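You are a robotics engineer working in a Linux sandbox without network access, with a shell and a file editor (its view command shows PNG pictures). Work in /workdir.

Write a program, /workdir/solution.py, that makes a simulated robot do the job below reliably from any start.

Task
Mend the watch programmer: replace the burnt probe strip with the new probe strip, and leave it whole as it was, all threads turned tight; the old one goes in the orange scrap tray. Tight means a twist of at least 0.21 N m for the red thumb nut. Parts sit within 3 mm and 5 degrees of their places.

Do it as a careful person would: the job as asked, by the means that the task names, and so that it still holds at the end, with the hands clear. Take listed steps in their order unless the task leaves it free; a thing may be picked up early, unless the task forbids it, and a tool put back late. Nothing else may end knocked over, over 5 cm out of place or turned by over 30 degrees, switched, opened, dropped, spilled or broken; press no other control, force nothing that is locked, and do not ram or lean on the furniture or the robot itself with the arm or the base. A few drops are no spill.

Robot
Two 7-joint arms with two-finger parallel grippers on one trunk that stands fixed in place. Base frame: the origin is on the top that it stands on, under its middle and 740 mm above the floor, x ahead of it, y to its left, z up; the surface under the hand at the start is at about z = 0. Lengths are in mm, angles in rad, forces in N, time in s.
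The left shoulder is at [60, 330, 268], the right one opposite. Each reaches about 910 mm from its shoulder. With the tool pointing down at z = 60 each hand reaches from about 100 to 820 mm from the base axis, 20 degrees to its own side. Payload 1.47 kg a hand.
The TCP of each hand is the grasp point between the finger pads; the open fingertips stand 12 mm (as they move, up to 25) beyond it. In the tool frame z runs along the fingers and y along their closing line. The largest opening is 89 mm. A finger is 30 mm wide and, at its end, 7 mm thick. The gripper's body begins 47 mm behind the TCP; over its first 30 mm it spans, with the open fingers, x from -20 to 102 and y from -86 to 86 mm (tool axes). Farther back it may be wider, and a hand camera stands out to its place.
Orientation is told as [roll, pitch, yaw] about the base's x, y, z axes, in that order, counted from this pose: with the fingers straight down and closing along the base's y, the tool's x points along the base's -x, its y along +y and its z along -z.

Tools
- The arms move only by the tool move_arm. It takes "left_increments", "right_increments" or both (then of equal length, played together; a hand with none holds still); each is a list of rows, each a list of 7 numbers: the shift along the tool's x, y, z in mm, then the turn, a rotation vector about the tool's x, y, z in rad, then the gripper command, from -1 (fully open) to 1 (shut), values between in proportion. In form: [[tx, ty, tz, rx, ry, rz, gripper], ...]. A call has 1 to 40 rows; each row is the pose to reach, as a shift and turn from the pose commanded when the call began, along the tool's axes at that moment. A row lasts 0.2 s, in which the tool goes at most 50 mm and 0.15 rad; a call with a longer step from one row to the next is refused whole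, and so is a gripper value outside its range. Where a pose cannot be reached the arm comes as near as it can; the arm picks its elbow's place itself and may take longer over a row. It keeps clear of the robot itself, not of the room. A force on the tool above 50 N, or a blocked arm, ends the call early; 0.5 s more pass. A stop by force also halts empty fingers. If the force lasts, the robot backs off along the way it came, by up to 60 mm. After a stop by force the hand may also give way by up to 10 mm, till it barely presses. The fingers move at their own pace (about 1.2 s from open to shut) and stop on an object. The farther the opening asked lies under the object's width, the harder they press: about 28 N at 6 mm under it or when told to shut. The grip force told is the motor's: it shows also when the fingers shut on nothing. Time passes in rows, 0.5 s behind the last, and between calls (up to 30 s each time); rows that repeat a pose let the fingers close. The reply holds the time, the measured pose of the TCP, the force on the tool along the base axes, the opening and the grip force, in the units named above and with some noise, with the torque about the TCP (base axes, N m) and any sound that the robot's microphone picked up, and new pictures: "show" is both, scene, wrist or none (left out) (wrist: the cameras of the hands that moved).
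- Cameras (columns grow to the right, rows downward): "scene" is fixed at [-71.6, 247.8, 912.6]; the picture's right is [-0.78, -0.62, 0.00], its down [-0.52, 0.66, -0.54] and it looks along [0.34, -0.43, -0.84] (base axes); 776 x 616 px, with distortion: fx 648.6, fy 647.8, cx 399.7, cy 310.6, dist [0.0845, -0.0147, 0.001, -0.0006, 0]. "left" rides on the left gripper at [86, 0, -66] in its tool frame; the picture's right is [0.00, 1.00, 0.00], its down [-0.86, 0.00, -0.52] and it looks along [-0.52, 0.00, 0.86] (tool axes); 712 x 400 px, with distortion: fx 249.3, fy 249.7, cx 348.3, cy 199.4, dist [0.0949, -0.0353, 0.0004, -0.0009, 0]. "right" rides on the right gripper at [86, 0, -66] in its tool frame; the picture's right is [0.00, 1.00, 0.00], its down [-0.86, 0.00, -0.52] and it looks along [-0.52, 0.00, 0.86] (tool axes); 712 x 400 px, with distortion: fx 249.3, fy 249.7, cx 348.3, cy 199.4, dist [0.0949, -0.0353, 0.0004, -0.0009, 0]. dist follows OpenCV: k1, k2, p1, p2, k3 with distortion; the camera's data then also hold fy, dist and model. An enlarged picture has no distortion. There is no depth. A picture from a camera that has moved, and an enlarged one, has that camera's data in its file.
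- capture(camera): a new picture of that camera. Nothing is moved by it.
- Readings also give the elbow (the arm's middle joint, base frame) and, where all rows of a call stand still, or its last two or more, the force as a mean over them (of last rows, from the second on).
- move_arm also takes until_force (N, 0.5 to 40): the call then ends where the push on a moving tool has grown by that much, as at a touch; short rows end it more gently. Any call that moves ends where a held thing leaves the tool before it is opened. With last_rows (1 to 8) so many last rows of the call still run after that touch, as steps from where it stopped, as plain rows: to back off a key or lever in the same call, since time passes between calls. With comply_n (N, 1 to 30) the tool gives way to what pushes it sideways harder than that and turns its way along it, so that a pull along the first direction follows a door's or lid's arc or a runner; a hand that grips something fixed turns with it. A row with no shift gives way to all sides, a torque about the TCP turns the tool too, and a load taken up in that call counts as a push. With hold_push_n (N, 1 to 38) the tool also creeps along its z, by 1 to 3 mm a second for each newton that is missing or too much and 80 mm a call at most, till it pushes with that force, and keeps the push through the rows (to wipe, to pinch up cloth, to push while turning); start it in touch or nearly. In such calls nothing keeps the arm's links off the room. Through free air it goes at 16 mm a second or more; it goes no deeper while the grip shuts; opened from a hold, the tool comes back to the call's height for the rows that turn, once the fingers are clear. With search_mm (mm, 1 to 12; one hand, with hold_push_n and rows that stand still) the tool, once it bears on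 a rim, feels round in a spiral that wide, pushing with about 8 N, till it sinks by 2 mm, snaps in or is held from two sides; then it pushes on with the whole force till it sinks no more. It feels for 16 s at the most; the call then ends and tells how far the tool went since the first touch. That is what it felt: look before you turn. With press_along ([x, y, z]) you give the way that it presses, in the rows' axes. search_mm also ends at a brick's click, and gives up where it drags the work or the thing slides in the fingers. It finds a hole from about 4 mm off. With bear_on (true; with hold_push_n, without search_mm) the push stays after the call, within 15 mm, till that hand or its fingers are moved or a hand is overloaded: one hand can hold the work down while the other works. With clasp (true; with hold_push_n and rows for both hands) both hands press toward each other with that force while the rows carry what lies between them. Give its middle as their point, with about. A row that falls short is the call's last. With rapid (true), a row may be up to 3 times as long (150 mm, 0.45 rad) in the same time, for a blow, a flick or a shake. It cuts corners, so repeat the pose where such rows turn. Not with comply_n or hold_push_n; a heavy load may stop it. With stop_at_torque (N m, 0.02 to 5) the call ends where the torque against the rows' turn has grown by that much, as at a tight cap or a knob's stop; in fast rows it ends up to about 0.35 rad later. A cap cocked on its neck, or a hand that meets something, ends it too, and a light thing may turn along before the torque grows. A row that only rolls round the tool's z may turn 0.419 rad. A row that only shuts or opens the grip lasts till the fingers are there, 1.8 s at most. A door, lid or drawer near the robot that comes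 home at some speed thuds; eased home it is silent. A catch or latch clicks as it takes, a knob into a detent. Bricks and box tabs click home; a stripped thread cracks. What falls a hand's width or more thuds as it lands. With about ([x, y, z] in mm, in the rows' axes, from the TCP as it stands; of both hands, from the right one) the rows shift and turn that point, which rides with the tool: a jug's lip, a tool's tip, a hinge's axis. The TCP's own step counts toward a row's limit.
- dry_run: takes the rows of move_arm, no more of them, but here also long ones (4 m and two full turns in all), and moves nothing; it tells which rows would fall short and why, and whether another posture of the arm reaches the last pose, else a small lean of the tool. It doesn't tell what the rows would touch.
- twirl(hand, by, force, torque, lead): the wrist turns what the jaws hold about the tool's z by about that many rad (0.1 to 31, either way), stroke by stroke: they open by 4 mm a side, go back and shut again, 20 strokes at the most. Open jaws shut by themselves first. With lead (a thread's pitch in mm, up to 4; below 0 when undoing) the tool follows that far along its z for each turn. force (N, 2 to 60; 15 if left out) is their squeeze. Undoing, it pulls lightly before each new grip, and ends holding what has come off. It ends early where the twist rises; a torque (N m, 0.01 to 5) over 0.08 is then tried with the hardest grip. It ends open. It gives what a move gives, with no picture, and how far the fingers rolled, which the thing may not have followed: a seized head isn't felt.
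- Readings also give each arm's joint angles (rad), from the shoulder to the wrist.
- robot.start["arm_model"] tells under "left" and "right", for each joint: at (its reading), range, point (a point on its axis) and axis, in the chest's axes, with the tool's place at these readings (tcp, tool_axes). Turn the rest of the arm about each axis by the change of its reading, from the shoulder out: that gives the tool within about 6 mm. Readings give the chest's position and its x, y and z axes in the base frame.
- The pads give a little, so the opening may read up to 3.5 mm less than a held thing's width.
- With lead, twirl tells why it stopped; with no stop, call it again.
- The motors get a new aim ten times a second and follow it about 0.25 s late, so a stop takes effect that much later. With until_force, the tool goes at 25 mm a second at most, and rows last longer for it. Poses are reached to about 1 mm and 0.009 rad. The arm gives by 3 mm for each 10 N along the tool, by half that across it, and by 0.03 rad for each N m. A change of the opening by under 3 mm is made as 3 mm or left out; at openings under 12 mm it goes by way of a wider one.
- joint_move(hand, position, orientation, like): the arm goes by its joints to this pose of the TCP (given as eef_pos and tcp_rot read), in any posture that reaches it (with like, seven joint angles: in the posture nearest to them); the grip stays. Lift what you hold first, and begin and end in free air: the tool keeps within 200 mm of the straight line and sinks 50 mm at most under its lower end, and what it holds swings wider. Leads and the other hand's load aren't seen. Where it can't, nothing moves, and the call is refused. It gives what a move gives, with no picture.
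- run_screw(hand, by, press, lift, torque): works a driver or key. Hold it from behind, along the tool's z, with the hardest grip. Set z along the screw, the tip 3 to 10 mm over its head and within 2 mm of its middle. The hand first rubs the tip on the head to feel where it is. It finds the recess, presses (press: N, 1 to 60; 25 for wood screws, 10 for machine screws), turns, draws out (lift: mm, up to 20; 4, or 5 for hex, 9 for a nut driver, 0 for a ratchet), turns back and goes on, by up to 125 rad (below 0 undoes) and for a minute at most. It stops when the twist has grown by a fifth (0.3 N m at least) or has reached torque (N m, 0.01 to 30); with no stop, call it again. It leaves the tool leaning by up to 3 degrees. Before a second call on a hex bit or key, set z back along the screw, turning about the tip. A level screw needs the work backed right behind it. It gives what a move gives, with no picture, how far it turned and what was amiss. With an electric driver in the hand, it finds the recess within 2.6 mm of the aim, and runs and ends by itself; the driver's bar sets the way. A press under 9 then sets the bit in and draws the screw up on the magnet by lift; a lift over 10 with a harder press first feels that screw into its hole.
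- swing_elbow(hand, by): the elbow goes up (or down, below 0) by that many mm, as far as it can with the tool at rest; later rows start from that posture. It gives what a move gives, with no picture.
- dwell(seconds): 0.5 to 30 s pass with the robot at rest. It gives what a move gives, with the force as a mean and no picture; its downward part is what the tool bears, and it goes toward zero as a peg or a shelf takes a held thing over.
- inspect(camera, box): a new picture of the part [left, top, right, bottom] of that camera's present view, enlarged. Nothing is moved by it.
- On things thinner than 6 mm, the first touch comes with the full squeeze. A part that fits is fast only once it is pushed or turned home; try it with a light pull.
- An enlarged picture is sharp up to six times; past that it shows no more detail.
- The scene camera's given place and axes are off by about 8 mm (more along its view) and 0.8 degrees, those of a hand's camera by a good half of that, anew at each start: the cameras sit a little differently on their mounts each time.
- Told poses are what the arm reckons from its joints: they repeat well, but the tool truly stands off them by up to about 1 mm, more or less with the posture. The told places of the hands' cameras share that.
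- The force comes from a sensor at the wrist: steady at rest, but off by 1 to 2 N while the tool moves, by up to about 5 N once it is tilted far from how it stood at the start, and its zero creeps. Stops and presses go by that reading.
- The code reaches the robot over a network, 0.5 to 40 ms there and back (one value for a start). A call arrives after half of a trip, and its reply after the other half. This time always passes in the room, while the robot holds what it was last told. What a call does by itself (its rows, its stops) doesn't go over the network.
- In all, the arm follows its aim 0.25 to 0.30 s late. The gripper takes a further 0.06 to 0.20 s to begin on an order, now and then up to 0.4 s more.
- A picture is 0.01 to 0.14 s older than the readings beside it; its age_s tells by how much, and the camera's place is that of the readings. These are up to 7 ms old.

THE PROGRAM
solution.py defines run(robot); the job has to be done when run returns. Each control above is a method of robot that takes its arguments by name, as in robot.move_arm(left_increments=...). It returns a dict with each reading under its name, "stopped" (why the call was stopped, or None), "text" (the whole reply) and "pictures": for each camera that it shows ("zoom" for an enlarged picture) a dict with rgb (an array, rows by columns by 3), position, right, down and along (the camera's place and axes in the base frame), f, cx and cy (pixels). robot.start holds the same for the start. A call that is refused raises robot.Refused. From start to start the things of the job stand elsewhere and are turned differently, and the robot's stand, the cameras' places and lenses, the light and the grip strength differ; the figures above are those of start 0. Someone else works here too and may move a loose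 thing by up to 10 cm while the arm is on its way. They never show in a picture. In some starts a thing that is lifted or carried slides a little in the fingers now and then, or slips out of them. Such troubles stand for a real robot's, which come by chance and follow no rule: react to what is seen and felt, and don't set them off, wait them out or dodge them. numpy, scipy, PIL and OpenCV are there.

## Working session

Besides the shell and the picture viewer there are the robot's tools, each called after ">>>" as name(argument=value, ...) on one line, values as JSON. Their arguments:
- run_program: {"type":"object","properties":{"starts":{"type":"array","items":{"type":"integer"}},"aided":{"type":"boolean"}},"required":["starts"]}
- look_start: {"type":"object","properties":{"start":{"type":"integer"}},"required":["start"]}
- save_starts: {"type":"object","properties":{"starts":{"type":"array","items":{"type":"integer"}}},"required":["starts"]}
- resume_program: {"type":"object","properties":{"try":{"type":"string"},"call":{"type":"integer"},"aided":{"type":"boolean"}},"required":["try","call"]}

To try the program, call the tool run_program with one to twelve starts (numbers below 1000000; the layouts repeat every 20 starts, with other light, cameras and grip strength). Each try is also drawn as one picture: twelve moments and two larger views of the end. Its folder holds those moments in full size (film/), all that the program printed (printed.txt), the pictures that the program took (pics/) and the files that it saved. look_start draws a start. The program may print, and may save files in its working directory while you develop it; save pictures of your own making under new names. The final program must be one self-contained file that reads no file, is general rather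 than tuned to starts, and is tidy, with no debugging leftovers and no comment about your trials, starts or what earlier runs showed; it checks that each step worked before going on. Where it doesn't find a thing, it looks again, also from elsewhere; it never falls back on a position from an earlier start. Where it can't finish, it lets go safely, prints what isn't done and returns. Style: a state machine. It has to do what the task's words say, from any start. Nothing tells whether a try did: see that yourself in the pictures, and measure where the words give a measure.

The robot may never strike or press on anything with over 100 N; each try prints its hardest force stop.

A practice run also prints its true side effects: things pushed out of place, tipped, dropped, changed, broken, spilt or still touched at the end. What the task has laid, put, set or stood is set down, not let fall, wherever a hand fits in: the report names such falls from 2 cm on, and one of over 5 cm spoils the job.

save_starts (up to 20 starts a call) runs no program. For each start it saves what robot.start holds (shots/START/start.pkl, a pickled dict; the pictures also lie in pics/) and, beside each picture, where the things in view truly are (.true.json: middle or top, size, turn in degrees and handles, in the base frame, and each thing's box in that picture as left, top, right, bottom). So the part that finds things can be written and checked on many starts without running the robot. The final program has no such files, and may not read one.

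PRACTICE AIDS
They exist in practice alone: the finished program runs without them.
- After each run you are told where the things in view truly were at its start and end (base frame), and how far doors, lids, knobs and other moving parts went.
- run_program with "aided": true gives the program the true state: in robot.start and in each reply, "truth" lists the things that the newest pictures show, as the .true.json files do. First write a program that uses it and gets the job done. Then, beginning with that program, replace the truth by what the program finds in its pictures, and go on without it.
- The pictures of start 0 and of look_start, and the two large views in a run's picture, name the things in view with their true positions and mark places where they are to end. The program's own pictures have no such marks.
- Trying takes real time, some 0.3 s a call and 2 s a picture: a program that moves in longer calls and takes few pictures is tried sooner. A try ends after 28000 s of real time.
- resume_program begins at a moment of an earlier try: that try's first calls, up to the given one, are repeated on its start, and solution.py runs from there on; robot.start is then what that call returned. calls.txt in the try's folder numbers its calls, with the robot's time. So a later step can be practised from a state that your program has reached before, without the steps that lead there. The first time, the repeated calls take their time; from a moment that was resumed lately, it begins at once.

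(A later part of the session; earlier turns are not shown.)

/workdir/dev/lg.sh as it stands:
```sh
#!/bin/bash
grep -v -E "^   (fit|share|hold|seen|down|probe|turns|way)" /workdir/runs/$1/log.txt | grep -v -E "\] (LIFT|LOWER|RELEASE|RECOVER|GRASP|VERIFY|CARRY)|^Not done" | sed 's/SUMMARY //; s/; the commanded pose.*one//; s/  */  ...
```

>>> run_program(starts=[156,157,158,159,160,161,162,163,164,165,166,167], aided=false)

```text
start 156: the program ran to its end; ended at 882 s after 514 calls; force stops 0; side effects: none; picture: runs/069_start156/film.png
truly, at the start (base frame, mm): new probe strip middle [323.0, 112.0, 10.0], turned 110.0 degrees; nest plate middle [280.0, -155.0, 53.0], turned -90.0 degrees; clamp bar middle [280.0, -155.0, 75.0], turned -90.0 degrees; blue watch module middle [280.0, -80.0, 60.0], turned -90.0 degrees; blue watch module middle [280.0, -130.0, 60.0], turned -90.0 degrees; blue watch module middle [280.0, -180.0, 60.0], turned -90.0 degrees; blue watch module middle [280.0, -230.0, 60.0], turned -90.0 degrees; red thumb nut middle [280.0, -40.0, 93.0], turned -90.0 degrees; red thumb nut middle [280.0, -270.0, 93.0], turned -90.0 degrees; orange scrap tray top [330.0, -475.0, 4.0], turned -90.0 degrees; leaflet middle [533.0, -96.0, 133.0], turned -86.0 degrees; orange scrap tray middle [330.0, -475.0, 17.0], turned -90.0 degrees
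truly, at the end (base frame, mm): nest plate middle [280.0, -155.0, 53.0], turned -90.0 degrees; clamp bar middle [281.0, -156.0, 75.0], turned -90.0 degrees; blue watch module middle [281.0, -79.0, 60.0], turned -90.0 degrees; blue watch module middle [281.0, -130.0, 60.0], turned -90.0 degrees; blue watch module middle [281.0, -180.0, 60.0], turned -90.0 degrees; blue watch module middle [281.0, -230.0, 60.0], turned -90.0 degrees; red thumb nut middle [280.0, -40.0, 93.0], turned -167.0 degrees; red thumb nut middle [280.0, -270.0, 93.0], turned -90.0 degrees; burnt probe strip middle [328.0, -474.0, 14.0], turned -90.0 degrees; orange scrap tray top [330.0, -475.0, 4.0], turned -90.0 degrees
SUMMARY calls 514 clock 882 MB 184 left []

start 157: the program ran to its end; ended at 878 s after 524 calls; force stops 0; side effects: none; picture: runs/069_start157/film.png
truly, at the start (base frame, mm): new probe strip middle [189.0, 244.0, 10.0], turned -101.0 degrees; nest plate middle [330.0, 45.0, 53.0], turned -90.0 degrees; clamp bar middle [330.0, 45.0, 75.0], turned -90.0 degrees; blue watch module middle [330.0, 120.0, 60.0], turned -90.0 degrees; blue watch module middle [330.0, 70.0, 60.0], turned -90.0 degrees; blue watch module middle [330.0, 20.0, 60.0], turned -90.0 degrees; blue watch module middle [330.0, -30.0, 60.0], turned -90.0 degrees; red thumb nut middle [330.0, 160.0, 93.0], turned -90.0 degrees; red thumb nut middle [330.0, -70.0, 93.0], turned -90.0 degrees; orange scrap tray top [380.0, -275.0, 4.0], turned -90.0 degrees; leaflet middle [583.0, 65.0, 133.0], turned -99.0 degrees; orange scrap tray middle [380.0, -275.0, 17.0], turned -90.0 degrees
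truly, at the end (base frame, mm): nest plate middle [330.0, 45.0, 53.0], turned -90.0 degrees; clamp bar middle [331.0, 45.0, 75.0], turned -90.0 degrees; blue watch module middle [331.0, 120.0, 60.0], turned -90.0 degrees; blue watch module middle [330.0, 69.0, 60.0], turned -90.0 degrees; blue watch module middle [330.0, 19.0, 60.0], turned -90.0 degrees; blue watch module middle [330.0, -31.0, 60.0], turned -90.0 degrees; red thumb nut middle [330.0, 160.0, 93.0], turned -132.0 degrees; red thumb nut middle [330.0, -70.0, 93.0], turned 164.0 degrees; burnt probe strip middle [378.0, -275.0, 14.0], turned -90.0 degrees; orange scrap tray top [380.0, -275.0, 4.0], turned -90.0 degrees
SUMMARY calls 524 clock 878 MB 183 left []

start 158: the program ran to its end; ended at 899 s after 549 calls; force stops 0; side effects: none; picture: runs/069_start158/film.png
truly, at the start (base frame, mm): new probe strip middle [219.0, 302.0, 10.0], turned -135.0 degrees; nest plate middle [330.0, 45.0, 53.0], turned -90.0 degrees; clamp bar middle [330.0, 45.0, 75.0], turned -90.0 degrees; blue watch module middle [330.0, 120.0, 60.0], turned -90.0 degrees; blue watch module middle [330.0, 70.0, 60.0], turned -90.0 degrees; blue watch module middle [330.0, 20.0, 60.0], turned -90.0 degrees; blue watch module middle [330.0, -30.0, 60.0], turned -90.0 degrees; red thumb nut middle [330.0, 160.0, 93.0], turned -90.0 degrees; red thumb nut middle [330.0, -70.0, 93.0], turned -90.0 degrees; orange scrap tray top [380.0, -275.0, 4.0], turned -90.0 degrees; leaflet middle [493.0, 93.0, 133.0], turned -92.0 degrees; orange scrap tray middle [380.0, -275.0, 17.0], turned -90.0 degrees
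truly, at the end (base frame, mm): nest plate middle [330.0, 45.0, 53.0], turned -90.0 degrees; clamp bar middle [330.0, 45.0, 75.0], turned -90.0 degrees; blue watch module middle [330.0, 120.0, 60.0], turned -90.0 degrees; blue watch module middle [329.0, 70.0, 60.0], turned -90.0 degrees; blue watch module middle [330.0, 19.0, 60.0], turned -90.0 degrees; blue watch module middle [330.0, -31.0, 60.0], turned -90.0 degrees; red thumb nut middle [330.0, 160.0, 93.0], turned -172.0 degrees; red thumb nut middle [330.0, -70.0, 93.0], turned -109.0 degrees; burnt probe strip middle [379.0, -276.0, 14.0], turned -90.0 degrees; orange scrap tray top [380.0, -275.0, 4.0], turned -90.0 degrees
SUMMARY calls 549 clock 899 MB 183 left []

start 159: the program ran to its end; ended at 867 s after 531 calls; force stops 0; side effects: none; picture: runs/069_start159/film.png
truly, at the start (base frame, mm): new probe strip middle [218.0, 273.0, 10.0], turned -58.0 degrees; nest plate middle [343.0, -18.0, 53.0], turned -45.0 degrees; clamp bar middle [343.0, -18.0, 75.0], turned -45.0 degrees; blue watch module middle [290.0, 35.0, 60.0], turned -45.0 degrees; blue watch module middle [325.0, 0.0, 60.0], turned -45.0 degrees; blue watch module middle [361.0, -35.0, 60.0], turned -45.0 degrees; blue watch module middle [396.0, -71.0, 60.0], turned -45.0 degrees; red thumb nut middle [262.0, 64.0, 93.0], turned -45.0 degrees; red thumb nut middle [424.0, -99.0, 93.0], turned -45.0 degrees; orange scrap tray top [605.0, -209.0, 4.0], turned -45.0 degrees; leaflet middle [542.0, 101.0, 133.0], turned -44.0 degrees; orange scrap tray middle [605.0, -209.0, 17.0], turned -45.0 degrees
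truly, at the end (base frame, mm): nest plate middle [343.0, -18.0, 53.0], turned -45.0 degrees; clamp bar middle [343.0, -17.0, 75.0], turned -45.0 degrees; blue watch module middle [290.0, 35.0, 60.0], turned -45.0 degrees; blue watch module middle [325.0, 0.0, 60.0], turned -45.0 degrees; blue watch module middle [361.0, -36.0, 60.0], turned -45.0 degrees; blue watch module middle [396.0, -71.0, 60.0], turned -45.0 degrees; red thumb nut middle [262.0, 64.0, 93.0], turned -140.0 degrees; red thumb nut middle [424.0, -99.0, 93.0], turned -165.0 degrees; burnt probe strip middle [602.0, -208.0, 14.0], turned -45.0 degrees; orange scrap tray top [605.0, -209.0, 4.0], turned -45.0 degrees
SUMMARY calls 531 clock 867 MB 183 left []

start 160: the program ran to its end; ended at 1025 s after 617 calls; force stops 0; side effects: none; picture: runs/069_start160/film.png
truly, at the start (base frame, mm): new probe strip middle [305.0, 151.0, 10.0], turned -171.0 degrees; nest plate middle [230.0, -105.0, 53.0], turned -90.0 degrees; clamp bar middle [230.0, -105.0, 75.0], turned -90.0 degrees; blue watch module middle [230.0, -30.0, 60.0], turned -90.0 degrees; blue watch module middle [230.0, -80.0, 60.0], turned -90.0 degrees; blue watch module middle [230.0, -130.0, 60.0], turned -90.0 degrees; blue watch module middle [230.0, -180.0, 60.0], turned -90.0 degrees; red thumb nut middle [230.0, 10.0, 93.0], turned -90.0 degrees; red thumb nut middle [230.0, -220.0, 93.0], turned -90.0 degrees; orange scrap tray top [280.0, -425.0, 4.0], turned -90.0 degrees; orange scrap tray middle [280.0, -425.0, 17.0], turned -90.0 degrees; leaflet middle [497.0, -151.0, 133.0], turned -93.0 degrees
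truly, at the end (base frame, mm): nest plate middle [230.0, -104.0, 53.0], turned -90.0 degrees; clamp bar middle [231.0, -105.0, 75.0], turned -90.0 degrees; blue watch module middle [230.0, -29.0, 60.0], turned -90.0 degrees; blue watch module middle [230.0, -79.0, 60.0], turned -90.0 degrees; blue watch module middle [230.0, -129.0, 60.0], turned -90.0 degrees; blue watch module middle [231.0, -180.0, 60.0], turned -90.0 degrees; red thumb nut middle [230.0, 10.0, 93.0], turned -168.0 degrees; red thumb nut middle [230.0, -220.0, 93.0], turned 171.0 degrees; burnt probe strip middle [279.0, -424.0, 14.0], turned -90.0 degrees; orange scrap tray top [280.0, -425.0, 4.0], turned -90.0 degrees
Setback in LIFT: it slipped out of the left hand
SUMMARY calls 617 clock 1025 MB 258 left []

start 161: the program ran to its end; ended at 963 s after 586 calls; force stops 0; side effects: none; picture: runs/069_start161/film.png
truly, at the start (base frame, mm): new probe strip middle [269.0, 228.0, 10.0], turned -36.0 degrees; nest plate middle [280.0, -55.0, 53.0], turned -90.0 degrees; clamp bar middle [280.0, -55.0, 75.0], turned -90.0 degrees; blue watch module middle [280.0, 20.0, 60.0], turned -90.0 degrees; blue watch module middle [280.0, -30.0, 60.0], turned -90.0 degrees; blue watch module middle [280.0, -80.0, 60.0], turned -90.0 degrees; blue watch module middle [280.0, -130.0, 60.0], turned -90.0 degrees; red thumb nut middle [280.0, 60.0, 93.0], turned -90.0 degrees; red thumb nut middle [280.0, -170.0, 93.0], turned -90.0 degrees; orange scrap tray top [330.0, -375.0, 4.0], turned -90.0 degrees; leaflet middle [545.0, 24.0, 133.0], turned -88.0 degrees; orange scrap tray middle [330.0, -375.0, 17.0], turned -90.0 degrees
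truly, at the end (base frame, mm): nest plate middle [280.0, -54.0, 53.0], turned -90.0 degrees; clamp bar middle [281.0, -55.0, 75.0], turned -90.0 degrees; blue watch module middle [279.0, 21.0, 60.0], turned -90.0 degrees; blue watch module middle [280.0, -29.0, 60.0], turned -90.0 degrees; blue watch module middle [280.0, -79.0, 60.0], turned -90.0 degrees; blue watch module middle [280.0, -129.0, 60.0], turned -90.0 degrees; red thumb nut middle [280.0, 60.0, 93.0], turned -150.0 degrees; red thumb nut middle [280.0, -170.0, 93.0], turned 149.0 degrees; burnt probe strip middle [330.0, -374.0, 14.0], turned -90.0 degrees; orange scrap tray top [330.0, -375.0, 4.0], turned -90.0 degrees
SUMMARY calls 586 clock 963 MB 183 left []

start 162: the program ran to its end; ended at 1018 s after 578 calls; force stops 0; side effects: none; picture: runs/069_start162/film.png
truly, at the start (base frame, mm): new probe strip middle [201.0, 242.0, 10.0], turned 169.0 degrees; nest plate middle [380.0, 95.0, 53.0], turned -90.0 degrees; clamp bar middle [380.0, 95.0, 75.0], turned -90.0 degrees; blue watch module middle [380.0, 170.0, 60.0], turned -90.0 degrees; blue watch module middle [380.0, 120.0, 60.0], turned -90.0 degrees; blue watch module middle [380.0, 70.0, 60.0], turned -90.0 degrees; blue watch module middle [380.0, 20.0, 60.0], turned -90.0 degrees; red thumb nut middle [380.0, 210.0, 93.0], turned -90.0 degrees; red thumb nut middle [380.0, -20.0, 93.0], turned -90.0 degrees; orange scrap tray top [430.0, -225.0, 4.0], turned -90.0 degrees; leaflet middle [609.0, 223.0, 133.0], turned -90.0 degrees; orange scrap tray middle [430.0, -225.0, 17.0], turned -90.0 degrees
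truly, at the end (base frame, mm): nest plate middle [381.0, 96.0, 53.0], turned -90.0 degrees; clamp bar middle [381.0, 95.0, 75.0], turned -90.0 degrees; blue watch module middle [381.0, 171.0, 60.0], turned -90.0 degrees; blue watch module middle [381.0, 121.0, 60.0], turned -90.0 degrees; blue watch module middle [381.0, 71.0, 60.0], turned -90.0 degrees; blue watch module middle [381.0, 21.0, 60.0], turned -90.0 degrees; red thumb nut middle [380.0, 210.0, 93.0], turned -149.0 degrees; red thumb nut middle [380.0, -20.0, 93.0], turned 175.0 degrees; burnt probe strip middle [429.0, -225.0, 14.0], turned -89.0 degrees; orange scrap tray top [430.0, -225.0, 4.0], turned -90.0 degrees
Setback in GRASP: the clamp bar is no longer under the hand
SUMMARY calls 578 clock 1018 MB 279 left []

start 163: the program ran to its end; ended at 952 s after 529 calls; force stops 0; side effects: none; picture: runs/069_start163/film.png
truly, at the start (base frame, mm): new probe strip middle [171.0, 140.0, 10.0], turned 3.0 degrees; nest plate middle [230.0, -205.0, 53.0], turned -90.0 degrees; clamp bar middle [230.0, -205.0, 75.0], turned -90.0 degrees; blue watch module middle [230.0, -130.0, 60.0], turned -90.0 degrees; blue watch module middle [230.0, -180.0, 60.0], turned -90.0 degrees; blue watch module middle [230.0, -230.0, 60.0], turned -90.0 degrees; blue watch module middle [230.0, -280.0, 60.0], turned -90.0 degrees; red thumb nut middle [230.0, -90.0, 93.0], turned -90.0 degrees; red thumb nut middle [230.0, -320.0, 93.0], turned -90.0 degrees; orange scrap tray top [280.0, -525.0, 4.0], turned -90.0 degrees; leaflet middle [475.0, -125.0, 133.0], turned -94.0 degrees; orange scrap tray middle [280.0, -525.0, 17.0], turned -90.0 degrees
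truly, at the end (base frame, mm): new probe strip middle [230.0, -204.0, 45.0], turned 90.0 degrees; nest plate middle [230.0, -206.0, 53.0], turned -90.0 degrees; clamp bar middle [230.0, -204.0, 75.0], turned -90.0 degrees; blue watch module middle [231.0, -130.0, 60.0], turned -90.0 degrees; blue watch module middle [230.0, -181.0, 60.0], turned -90.0 degrees; blue watch module middle [230.0, -231.0, 60.0], turned -90.0 degrees; blue watch module middle [229.0, -281.0, 60.0], turned -90.0 degrees; red thumb nut middle [230.0, -90.0, 93.0], turned -162.0 degrees; red thumb nut middle [230.0, -320.0, 93.0], turned -100.0 degrees; burnt probe strip middle [276.0, -525.0, 14.0], turned -90.0 degrees; orange scrap tray top [280.0, -525.0, 4.0], turned -90.0 degrees
Setback in GRASP: the new probe strip is no longer under the hand
SUMMARY calls 529 clock 952 MB 252 left []

start 164: the program ran to its end; ended at 1083 s after 660 calls; force stops 0; side effects: none; picture: runs/069_start164/film.png
truly, at the start (base frame, mm): new probe strip middle [254.0, 382.0, 10.0], turned -178.0 degrees; nest plate middle [230.0, -55.0, 53.0], turned -90.0 degrees; clamp bar middle [230.0, -55.0, 75.0], turned -90.0 degrees; blue watch module middle [230.0, 20.0, 60.0], turned -90.0 degrees; blue watch module middle [230.0, -30.0, 60.0], turned -90.0 degrees; blue watch module middle [230.0, -80.0, 60.0], turned -90.0 degrees; blue watch module middle [230.0, -130.0, 60.0], turned -90.0 degrees; red thumb nut middle [230.0, 60.0, 93.0], turned -90.0 degrees; red thumb nut middle [230.0, -170.0, 93.0], turned -90.0 degrees; orange scrap tray top [280.0, -375.0, 4.0], turned -90.0 degrees; leaflet middle [446.0, 8.0, 133.0], turned -96.0 degrees; orange scrap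 tray middle [280.0, -375.0, 17.0], turned -90.0 degrees
truly, at the end (base frame, mm): nest plate middle [230.0, -54.0, 53.0], turned -90.0 degrees; clamp bar middle [230.0, -54.0, 75.0], turned -90.0 degrees; blue watch module middle [230.0, 21.0, 60.0], turned -90.0 degrees; blue watch module middle [230.0, -29.0, 60.0], turned -90.0 degrees; blue watch module middle [231.0, -80.0, 60.0], turned -90.0 degrees; blue watch module middle [231.0, -130.0, 60.0], turned -90.0 degrees; red thumb nut middle [230.0, 60.0, 93.0], turned -81.0 degrees; red thumb nut middle [230.0, -170.0, 93.0], turned 152.0 degrees; burnt probe strip middle [278.0, -375.0, 14.0], turned -90.0 degrees; orange scrap tray top [280.0, -375.0, 4.0], turned -90.0 degrees
Setback in LIFT: it slipped out of the left hand
SUMMARY calls 660 clock 1083 MB 255 left []

start 165: the program ran to its end; ended at 882 s after 529 calls; force stops 0; side effects: none; picture: runs/069_start165/film.png
truly, at the start (base frame, mm): new probe strip middle [269.0, 280.0, 10.0], turned 133.0 degrees; nest plate middle [280.0, -5.0, 53.0], turned -90.0 degrees; clamp bar middle [280.0, -5.0, 75.0], turned -90.0 degrees; blue watch module middle [280.0, 70.0, 60.0], turned -90.0 degrees; blue watch module middle [280.0, 20.0, 60.0], turned -90.0 degrees; blue watch module middle [280.0, -30.0, 60.0], turned -90.0 degrees; blue watch module middle [280.0, -80.0, 60.0], turned -90.0 degrees; red thumb nut middle [280.0, 110.0, 93.0], turned -90.0 degrees; red thumb nut middle [280.0, -120.0, 93.0], turned -90.0 degrees; orange scrap tray top [330.0, -325.0, 4.0], turned -90.0 degrees; leaflet middle [528.0, -48.0, 133.0], turned -92.0 degrees; orange scrap tray middle [330.0, -325.0, 17.0], turned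 -90.0 degrees
truly, at the end (base frame, mm): nest plate middle [281.0, -4.0, 53.0], turned -90.0 degrees; clamp bar middle [280.0, -6.0, 75.0], turned -90.0 degrees; blue watch module middle [280.0, 71.0, 60.0], turned -90.0 degrees; blue watch module middle [280.0, 21.0, 60.0], turned -90.0 degrees; blue watch module middle [280.0, -29.0, 60.0], turned -90.0 degrees; blue watch module middle [280.0, -80.0, 60.0], turned -90.0 degrees; red thumb nut middle [280.0, 110.0, 93.0], turned -128.0 degrees; red thumb nut middle [280.0, -120.0, 93.0], turned -132.0 degrees; burnt probe strip middle [331.0, -327.0, 14.0], turned -90.0 degrees; orange scrap tray top [330.0, -325.0, 4.0], turned -90.0 degrees
SUMMARY calls 529 clock 882 MB 183 left []

start 166: the program ran to its end; ended at 937 s after 571 calls; force stops 0; side effects: none; picture: runs/069_start166/film.png
truly, at the start (base frame, mm): new probe strip middle [276.0, 245.0, 10.0], turned -86.0 degrees; nest plate middle [230.0, -55.0, 53.0], turned -90.0 degrees; clamp bar middle [230.0, -55.0, 75.0], turned -90.0 degrees; blue watch module middle [230.0, 20.0, 60.0], turned -90.0 degrees; blue watch module middle [230.0, -30.0, 60.0], turned -90.0 degrees; blue watch module middle [230.0, -80.0, 60.0], turned -90.0 degrees; blue watch module middle [230.0, -130.0, 60.0], turned -90.0 degrees; red thumb nut middle [230.0, 60.0, 93.0], turned -90.0 degrees; red thumb nut middle [230.0, -170.0, 93.0], turned -90.0 degrees; orange scrap tray top [280.0, -375.0, 4.0], turned -90.0 degrees; orange scrap tray middle [280.0, -375.0, 17.0], turned -90.0 degrees; leaflet middle [509.0, 66.0, 133.0], turned -92.0 degrees
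truly, at the end (base frame, mm): nest plate middle [230.0, -55.0, 53.0], turned -90.0 degrees; clamp bar middle [231.0, -55.0, 75.0], turned -90.0 degrees; blue watch module middle [230.0, 20.0, 60.0], turned -90.0 degrees; blue watch module middle [229.0, -30.0, 60.0], turned -90.0 degrees; blue watch module middle [230.0, -80.0, 60.0], turned -90.0 degrees; blue watch module middle [230.0, -131.0, 60.0], turned -90.0 degrees; red thumb nut middle [230.0, 60.0, 93.0], turned -162.0 degrees; red thumb nut middle [230.0, -170.0, 93.0], turned 0.0 degrees; burnt probe strip middle [280.0, -375.0, 14.0], turned -90.0 degrees; orange scrap tray top [280.0, -375.0, 4.0], turned -90.0 degrees
SUMMARY calls 571 clock 937 MB 183 left []

start 167: the program ran to its end; ended at 885 s after 514 calls; force stops 0; side effects: none; picture: runs/069_start167/film.png
truly, at the start (base frame, mm): new probe strip middle [285.0, 62.0, 10.0], turned 160.0 degrees; nest plate middle [280.0, -155.0, 53.0], turned -90.0 degrees; clamp bar middle [280.0, -155.0, 75.0], turned -90.0 degrees; blue watch module middle [280.0, -80.0, 60.0], turned -90.0 degrees; blue watch module middle [280.0, -130.0, 60.0], turned -90.0 degrees; blue watch module middle [280.0, -180.0, 60.0], turned -90.0 degrees; blue watch module middle [280.0, -230.0, 60.0], turned -90.0 degrees; red thumb nut middle [280.0, -40.0, 93.0], turned -90.0 degrees; red thumb nut middle [280.0, -270.0, 93.0], turned -90.0 degrees; orange scrap tray top [330.0, -475.0, 4.0], turned -90.0 degrees; leaflet middle [528.0, -226.0, 133.0], turned -96.0 degrees; orange scrap tray middle [330.0, -475.0, 17.0], turned -90.0 degrees
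truly, at the end (base frame, mm): nest plate middle [280.0, -154.0, 53.0], turned -90.0 degrees; clamp bar middle [280.0, -155.0, 75.0], turned -90.0 degrees; blue watch module middle [279.0, -79.0, 60.0], turned -90.0 degrees; blue watch module middle [280.0, -129.0, 60.0], turned -90.0 degrees; blue watch module middle [280.0, -179.0, 60.0], turned -90.0 degrees; blue watch module middle [280.0, -230.0, 60.0], turned -90.0 degrees; red thumb nut middle [280.0, -40.0, 94.0], turned -152.0 degrees; red thumb nut middle [280.0, -270.0, 93.0], turned -119.0 degrees; burnt probe strip middle [329.0, -475.0, 14.0], turned -90.0 degrees; orange scrap tray top [330.0, -475.0, 4.0], turned -90.0 degrees
SUMMARY calls 514 clock 885 MB 181 left []
```

```bash
cd /workdir && for s in 156 157 158 159 160 161 162 163 164 165 166 167; do echo -n "$s: "; grep -hE "stands|whole again|doesn't look|Not done" runs/069_start$s/log.txt | sed 's/The //; s/thumb nut stands//; s/ N m\.//' | tr '\n' ';'; echo; done; cat src/45_parts.py | head -150
```

```text
156: right  0.38;left  0.36;programmer is whole again.;
157: right  0.41;left  0.41;programmer is whole again.;
158: right  0.37;left  0.37;programmer is whole again.;
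159: right  0.35;left  0.35;programmer is whole again.;
160: right  0.43;left  0.45;programmer is whole again.;
161: right  0.36;left  0.35;programmer is whole again.;
162: right  0.35;left  0.35;programmer is whole again.;
163: right  0.35;left  0.37;programmer is whole again.;
164: right  0.38;left  0.35;programmer is whole again.;
165: right  0.37;left  0.36;programmer is whole again.;
166: right  0.40;left  0.35;programmer is whole again.;
167: right  0.43;left  0.40;programmer is whole again.;


# ---------------------------------------------------------------- the parts

GOOD_FIT, FAIR_FIT = 0.6, 0.52    # shares of a part's edges that have to show
QUARTER_LEANS = np.arange(-1, 3) * np.pi / 2


def prism(length, width, radius, *levels):
    return np.vstack([rounded(length, width, radius, 0, z) for z in levels])


@dataclass
class Sketch:
    """A small part in two colours. Its layers are convex solids, each with how much it shows of both."""

    colours: tuple
    middle: float        # the height of its body's middle
    turns: tuple         # about its own axis, that make it look different
    rests: list          # how it is turned when it comes to rest with its edges in sight
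    from_above: list
    from_below: list

    def draw(self, view, pose, half):
        """Where it shows each colour, in a patch about its middle."""
        corner = view.project(apply(pose, self.middle * UP)) - half
        patch = np.zeros((2 * half + 1, 2 * half + 1, 2), np.uint8)
        for solid, shows in self.from_above if (inverse(pose) @ view.pose)[2, 3] > 0 else self.from_below:
            outline = cv2.convexHull(np.rint(16 * (view.project(apply(pose, solid)) - corner)).astype(np.int32))
            cv2.fillConvexPoly(patch, outline, shows, cv2.LINE_8, 4)
        return np.moveaxis(patch, 2, 0).astype(np.float32)


KNOB, HUB, CASE = prism(27.6, 27.6, 13.8, 6.5, 19), prism(16, 16, 8, 0, 6.5), prism(33, 39, 8, 1, 10)
ON_HUB_AND_RIM = [spin(z=yaw) @ spin(y=0.73) for yaw in np.arange(10) * np.pi / 5]
EIGHTHS = np.arange(4) * np.pi / 4
NUT_SKETCH = Sketch((dark_red, brass), 13.0, (0,), [frame(), *ON_HUB_AND_RIM],
                    [(KNOB, (2, 0)), (prism(8, 8, 4, 19), (0, 0))],
                    [(KNOB, (2, 0)), (HUB, (0, 0)), (prism(16, 16, 8, 0), (0, 3)), (prism(7, 7, 3.5, 0), (0, 0))])
MODULE_SKETCH = Sketch((blue_or_black, black), 5.5, EIGHTHS,
                       [spin(z=yaw) @ spin(y=lean) for yaw in EIGHTHS for lean in (0, np.pi)],
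                       [(CASE, (1, 0)), (prism(*DISPLAY, 11), (1, 1))], [(CASE, (1, 0))])


@dataclass(eq=False)
class Kind:
    """What a kind of part looks like and how it is held."""

    shape: Shape
    blot: Blot
    size: tuple          # length, width, height
    grip_height: float   # of the TCP above its foot
    grip_places: tuple   # of the TCP along it, toward the camera; the best one first
    symmetry: int        # how many ways round it fits
    entry: float         # how far above its seat it meets the studs or the brackets
    sketch: Sketch = None

    @property
    def is_small(self):
        return self.size[0] < WIDE_OPEN

    @property
    def squeeze(self):
        """The opening for a full grip; not narrower, so that empty fingers catch nothing else."""
        return self.size[1] - 8

    def is_between(self, opening):
        """Whether fingers that have shut to this opening have the part."""
        return -4 < opening - self.size[1] < 2.5

    @property
    def box(self):
        length, width, height = self.size
        return np.array([-length / 2, -width / 2, 0]), np.array([length / 2, width / 2, height])

    @property
    def ends(self):
        return np.array([(end * (self.size[0] / 2 - 15), 0, 0) for end in (-1, 1)])

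    @property
    def underside(self):
        length, width, _ = self.size
        return np.array([(x, y, 0) for x in np.linspace(-length / 2, length / 2, int(length / 20) + 2)
                         for y in (-width / 2, 0, width / 2)])

    def places_round(self, best):
        """All places along it where the fingers can take it, the nearest to the best one first."""
        return sorted((x for x in range(-100, 101, 20) if abs(x) < self.size[0] / 2 - 20), key=lambda x: abs(x - best))

    def breadth(self, lean):
        """What the fingers have to span when the part has tipped over by lean."""
        return self.size[2 if lean % np.pi and not self.is_small else 1]

    def lie(self, lean):
        """The pose of a part that has tipped over by lean, in its stance: a frame in the middle of its lowest side.

        A small part tips about the stance's y, a long one about its length.
        """
        length, width, height = self.size
        if not self.is_small:
            return shift(z=(width if lean % np.pi else height) / 2) @ spin(x=lean) @ shift(z=-height / 2)
        middle, sine, cosine = self.sketch.middle, np.sin(lean), np.cos(lean)
        rise = max((length / 2 - 1) * sine + (height - middle) * abs(cosine), 8 * sine + middle * cosine)
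        return shift(z=rise) @ spin(y=lean) @ shift(z=-middle)


NUT = Kind(nut_shape(), Blot(red, 16, 26, 26), (30, 30, 19), 28.0, (0,), 7, 16.0, NUT_SKETCH)
MODULE = Kind(module_shape(), Blot(blue_or_black, 8, 33, 39), (33, 39, 11), 27.5, (0,), 2, 4.0, MODULE_SKETCH)
BAR = Kind(bar_shape(), Blot(not_brown, 14, 256, 26), (256, 24, 18), 30.0, (0, 12, -12), 1, 27.2)
PLATE = Kind(plate_shape(), Blot(not_brown, 8, 256, 54), (256, 54, 19), 22.5, (0, 8, -8), 1, 53.0)
BARE_PLATE = replace(PLATE, shape=plate_shape(modules=False), size=(256, 54, 12))
STRIP = Kind(strip_shape(), Blot(green, 10, 190, 30), (190, 30, 20), 26.0, (0, 15, 30, 45, 60, -20, -40, -60), 2, 5.0)
BURNT_STRIP = replace(STRIP, shape=strip_shape(probes=False))


class Place(enum.Enum):
    SEAT = "in its seat"
    TABLE = "on the table"
    TRAY = "in the scrap tray"


@dataclass(eq=False)
class Part:
    name: str
    kind: Kind
    seat: np.ndarray         # in the frame of its carrier, or else of the programmer
    place: Place = None      # None while it is in none of them
    carrier: "Part" = None
    pose: np.ndarray = None  # its stance, if it has tipped over; None while it rides on its carrier
    lean: float = 0.0        # how far it has tipped over
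    twist: float = 0.0       # what a nut has been turned up to
    is_in_the_way: bool = False

    @property
    def opening(self):
        return self.kind.breadth(self.lean) + 22

    @property
    def needs_turning_over(self):
        return self.lean and not self.kind.is_small and self.kind is not BURNT_STRIP


@contextlib.contextmanager
def supposing(parts, **values):
    """Let the parts have other values for a while, to see what could be done then."""
    saved = [{name: getattr(part, name) for name in values} for part in parts]
    for part in parts:
        vars(part).update(values)
    try:
        yield
```

View /workdir/runs/069_start163/film.png

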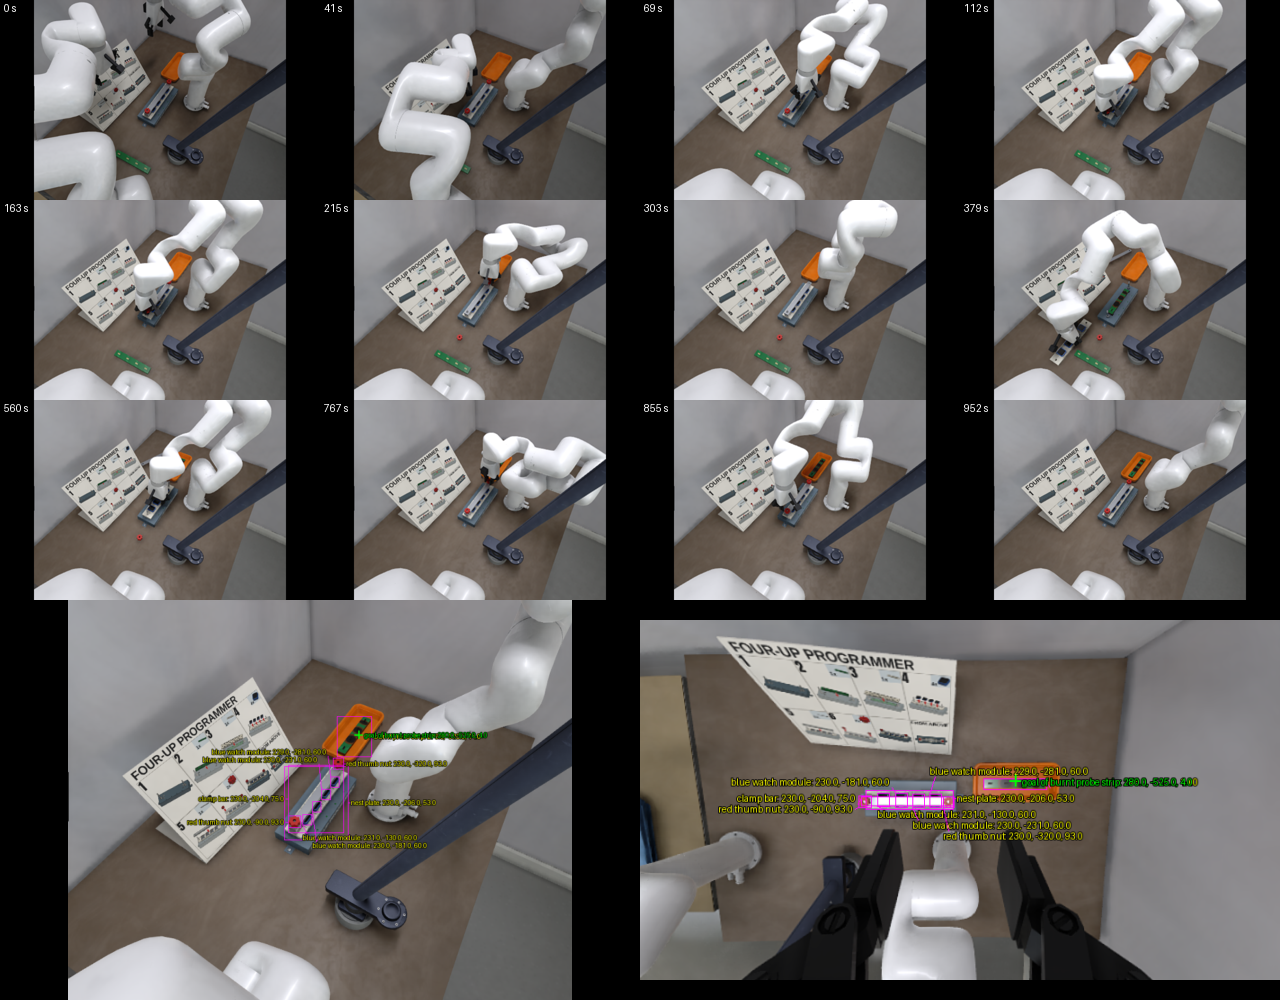

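```bash
cd /workdir && dev/lg.sh 069_start163 160 | head -40; ls runs/069_start163/pics | wc -l; grep -n "def strip_shape" -A22 src/30_shapes.py
```

```text
[0 0s] SURVEY 
[16 20s] CALIBRATE 
 cal 0.68 n=4 [-2.02 7.45 2.81] [ 3. -6. -8.] [ 230.65 -205.46] -1.5675
 near [-2.44 6.03 2.97] [-2. -6. -3.] [ 230.61 -205.4 ] -1.5718152063911157
 cal 0.76 n=4 [ 2.47 0.7 -1.19] [ 5. 1. -1.] [ 229.85 -205.19] -1.5737
 near [ 1.16 0.01 -0.68] [ 2. 6. -6.] [ 229.65 -204.9 ] -1.568058273257202
[43 82s] ALLOT 
[43 82s] SIGHT left thumb nut right tool [-0. -0.] roll -1.8 -> TABLE [208. 24.] -68 roll -1.6
 off [[0.2, 0.6, -0.0], [0.2, 0.6, -0.0]]
[53 100s] UNSCREW 
Done: left thumb nut on the table.
[88 198s] SIGHT right thumb nut right tool [-0. -0.] roll -1.8 -> TABLE [ 160. -552.] -158 roll -1.8
 off [[0.7, 0.0, -0.0], [0.7, 0.0, -0.0]]
[99 211s] UNSCREW 
Done: right thumb nut on the table.
[136 312s] SIGHT clamp bar right tool [0. 0.] roll 0.9 -> TABLE [ 448. -536.] -113 roll 1.7
 off [[-111.9, 0.5, -0.0], [114.1, -0.3, 0.0]]
Done: clamp bar on the table.
[159 351s] SIGHT nest plate right tool [0. 0.] roll 0.9 -> TABLE [320. 104.] -90 roll 0.5
 off [[-112.2, -0.2, -0.0], [113.8, -0.3, 0.0]]
Done: nest plate on the table.
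[180 382s] SIGHT burnt probe strip right tool [0. 0.] roll -2.2 -> TRAY [ 279. -524.] -90 roll -0.8
 off [[-80.5, 0.3, 0.0], [79.5, 0.2, -0.0]]
 over tray 0.81
 tray 0.55 [ 280.2 -523.65] 1.5740617183135062
Done: burnt probe strip in the scrap tray.
[203 413s] SIGHT new probe strip right tool [45. 0.] roll -1.2 -> SEAT [ 230. -205.] 90 roll 0.8
Setback in GRASP: the new probe strip is no longer under the hand
[213 429s] FIND 
[221 444s] SIGHT new probe strip right tool [60. 0.] roll -1.2 -> SEAT [ 230. -205.] 90 roll 0.7
[236 492s] ENTER 
 ends [-0.36 0.06]
 off [[79.6, 0.6, 0.7], [-80.4, -0.4, 0.0]]
Done: new probe strip in its seat.
[249 505s] SIGHT nest plate right tool [-8. 0.] roll 0.5 -> SEAT [ 230. -205.] -90 roll 0.9
[264 523s] ENTER 
[268 530s] CENTRE 
 centre [ 0.89 -0.15] -1.9508533043026688
 neck -0.2
 centre [0.49 0.06] 0.0008367340340598162
222
32:def strip_shape(probes=True):
33-    shape = Shape().block(188.6, 30, 0, 11.6)
34-    for x in NESTS_X if probes else ():
35-        shape.loop(rounded(13, 5, 1, x, 14.3)[[0, 4, 5, 9, 10, 14, 15, 19]])
36-    return shape
37-
38-
39-def module_shape(sides=True):
40-    """A watch module shows the outline of its display, or from behind that of its case."""
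41-    shape = Shape().solid((-15, -18, 0), (15, 18, 10))
42-    for (length, width, radius), z, face in ((DISPLAY, 11, UP), (BACK, 1.5, -UP)):
43-        shape.loop(rounded(length, width, radius, 0, z), face)
44-        for side in (-1, 1) if sides else ():
45-            shape.line((-10, side * width / 2, z), (10, side * width / 2, z), face, spacing=2.5)
46-            shape.line((side * length / 2, -12, z), (side * length / 2, 12, z), face)
47-    return shape
48-
49-
50-def drilled(length, width, foot, top, radius, underneath):
51-    """A block with holes for the studs, and round things of the radius underneath at the nests."""
52-    shape = Shape().block(length, width, foot, top)
53-    for x in (-STUD_X, STUD_X):
54-        shape.circle(x, 0, top, radius, count=16).circle(x, 0, foot, radius, count=16, face=-UP)
```

```bash
cd /workdir && ls runs/069_start163/pics | grep png | tr '\n' ' '; ls runs/069_start163/ dev | head -80
```

```text
000_left.png 000_right.png 000_scene.png 009_left.png 011_left.png 016_right.png 018_right.png 023_left.png 026_left.png 028_left.png 031_left.png 034_left.png 040_right.png 043_right.png 045_right.png 048_right.png 052_right.png 055_right.png 058_right.png 063_right.png 067_right.png 102_right.png 105_right.png 112_right.png 115_right.png 121_right.png 124_right.png 156_right.png 161_right.png 168_right.png 172_right.png 178_right.png 181_right.png 183_right.png 186_right.png 193_right.png 195_right.png 201_right.png 204_right.png 206_right.png 208_right.png 216_right.png 218_right.png 224_right.png 227_right.png 229_right.png 232_right.png 233_right.png 240_right.png 242_right.png 249_right.png 253_right.png 255_right.png 257_right.png 259_right.png 262_right.png 268_right.png 271_right.png 273_right.png 275_right.png 283_right.png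 287_right.png 289_right.png 291_right.png 297_right.png 300_right.png 302_right.png 304_right.png 334_right.png 337_right.png 339_right.png 341_right.png 347_right.png 350_right.png 352_right.png 354_right.png 369_right.png 372_right.png 374_right.png 376_right.png 382_right.png 385_right.png 388_right.png 390_right.png 422_right.png 424_right.png 426_right.png 432_right.png 435_right.png 437_right.png 441_right.png 472_right.png 474_right.png 477_right.png 483_right.png 491_right.png 493_right.png 496_right.png 502_right.png 508_right.png 510_right.png 513_right.png 519_right.png 545_right.png 547_right.png 549_right.png 555_right.png 572_right.png 574_right.png 576_right.png 578_right.png dev:
allot.py
base.py
c2.py
cam1.pkl
cams.pkl
cams104.pkl
collect.py
debug.py
dr.sh
drop.py
ed.py
gather.py
geo.py
ik.py
jt.py
lg.sh
lib.py
lint.py
mont.py
old.py
ortho.py
p1.py
p2.py
p3.py
p4.py
p5.py
peek.py
recal.py
res.sh
sm.sh
solution_050.py
solution_052_debug.py
solution_059_debug.py
src059
src064
src068
st.py
t1.py
t2.py
t3.py
t4.py
t5.py
t6.py
t7.py
t8.py
tcount.py
thold.py
tlike.py
tmod.py
tmoved.py
tnut.py
tplan.py
tseek.py
tsmall.py
tways.py
x1.py

runs/069_start163/:
calls.txt
film
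film.png
joints.pkl
log.txt
pics
printed.txt
solution.py
states.pkl
```

```bash
cd /workdir && python3 -c "
from PIL import Image
ims=[Image.open(f'runs/069_start163/pics/{n}_right.png') for n in ('195','201','233','273')]
W,H=ims[0].size
m=Image.new('RGB',(2*W,2*H))
for k,i in enumerate(ims): m.paste(i,((k%2)*W,(k//2)*H))
m.save('/tmp/m.png')"
```

```text
(no output)
```

View /tmp/m.png

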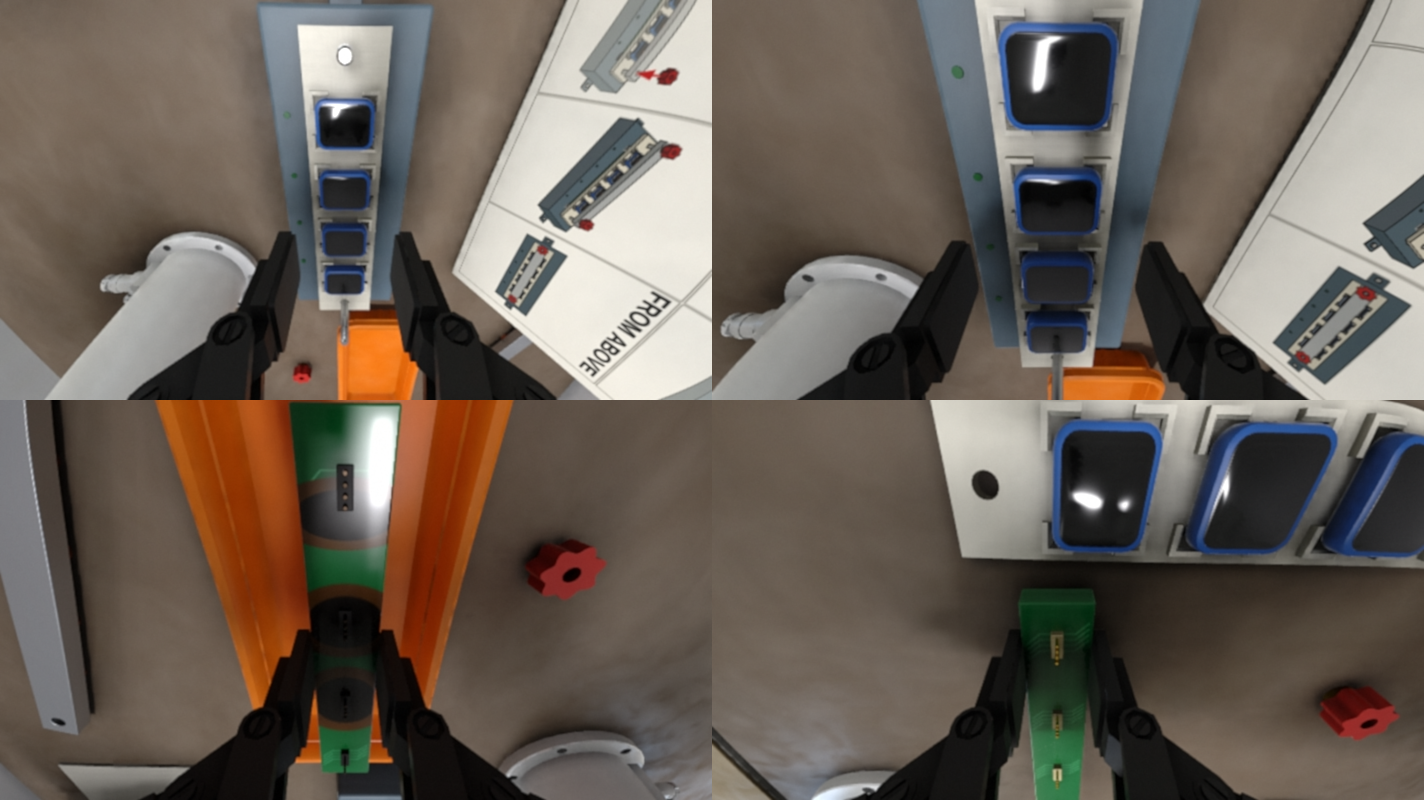

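```bash
cd /workdir && python3 -c "
from PIL import Image
ims=[Image.open(f'runs/069_start163/pics/{n}_right.png') for n in ('242','249','268','271','283','289')]
W,H=ims[0].size
m=Image.new('RGB',(2*W,3*H))
for k,i in enumerate(ims): m.paste(i,((k%2)*W,(k//2)*H))
m.save('/tmp/m.png')"; ls runs/001* runs/002* runs/003* -d; find runs -name "*zoom*.png" | head -30
```

```text
ls: cannot access 'runs/001*': No such file or directory
ls: cannot access 'runs/002*': No such file or directory
ls: cannot access 'runs/003*': No such file or directory
```

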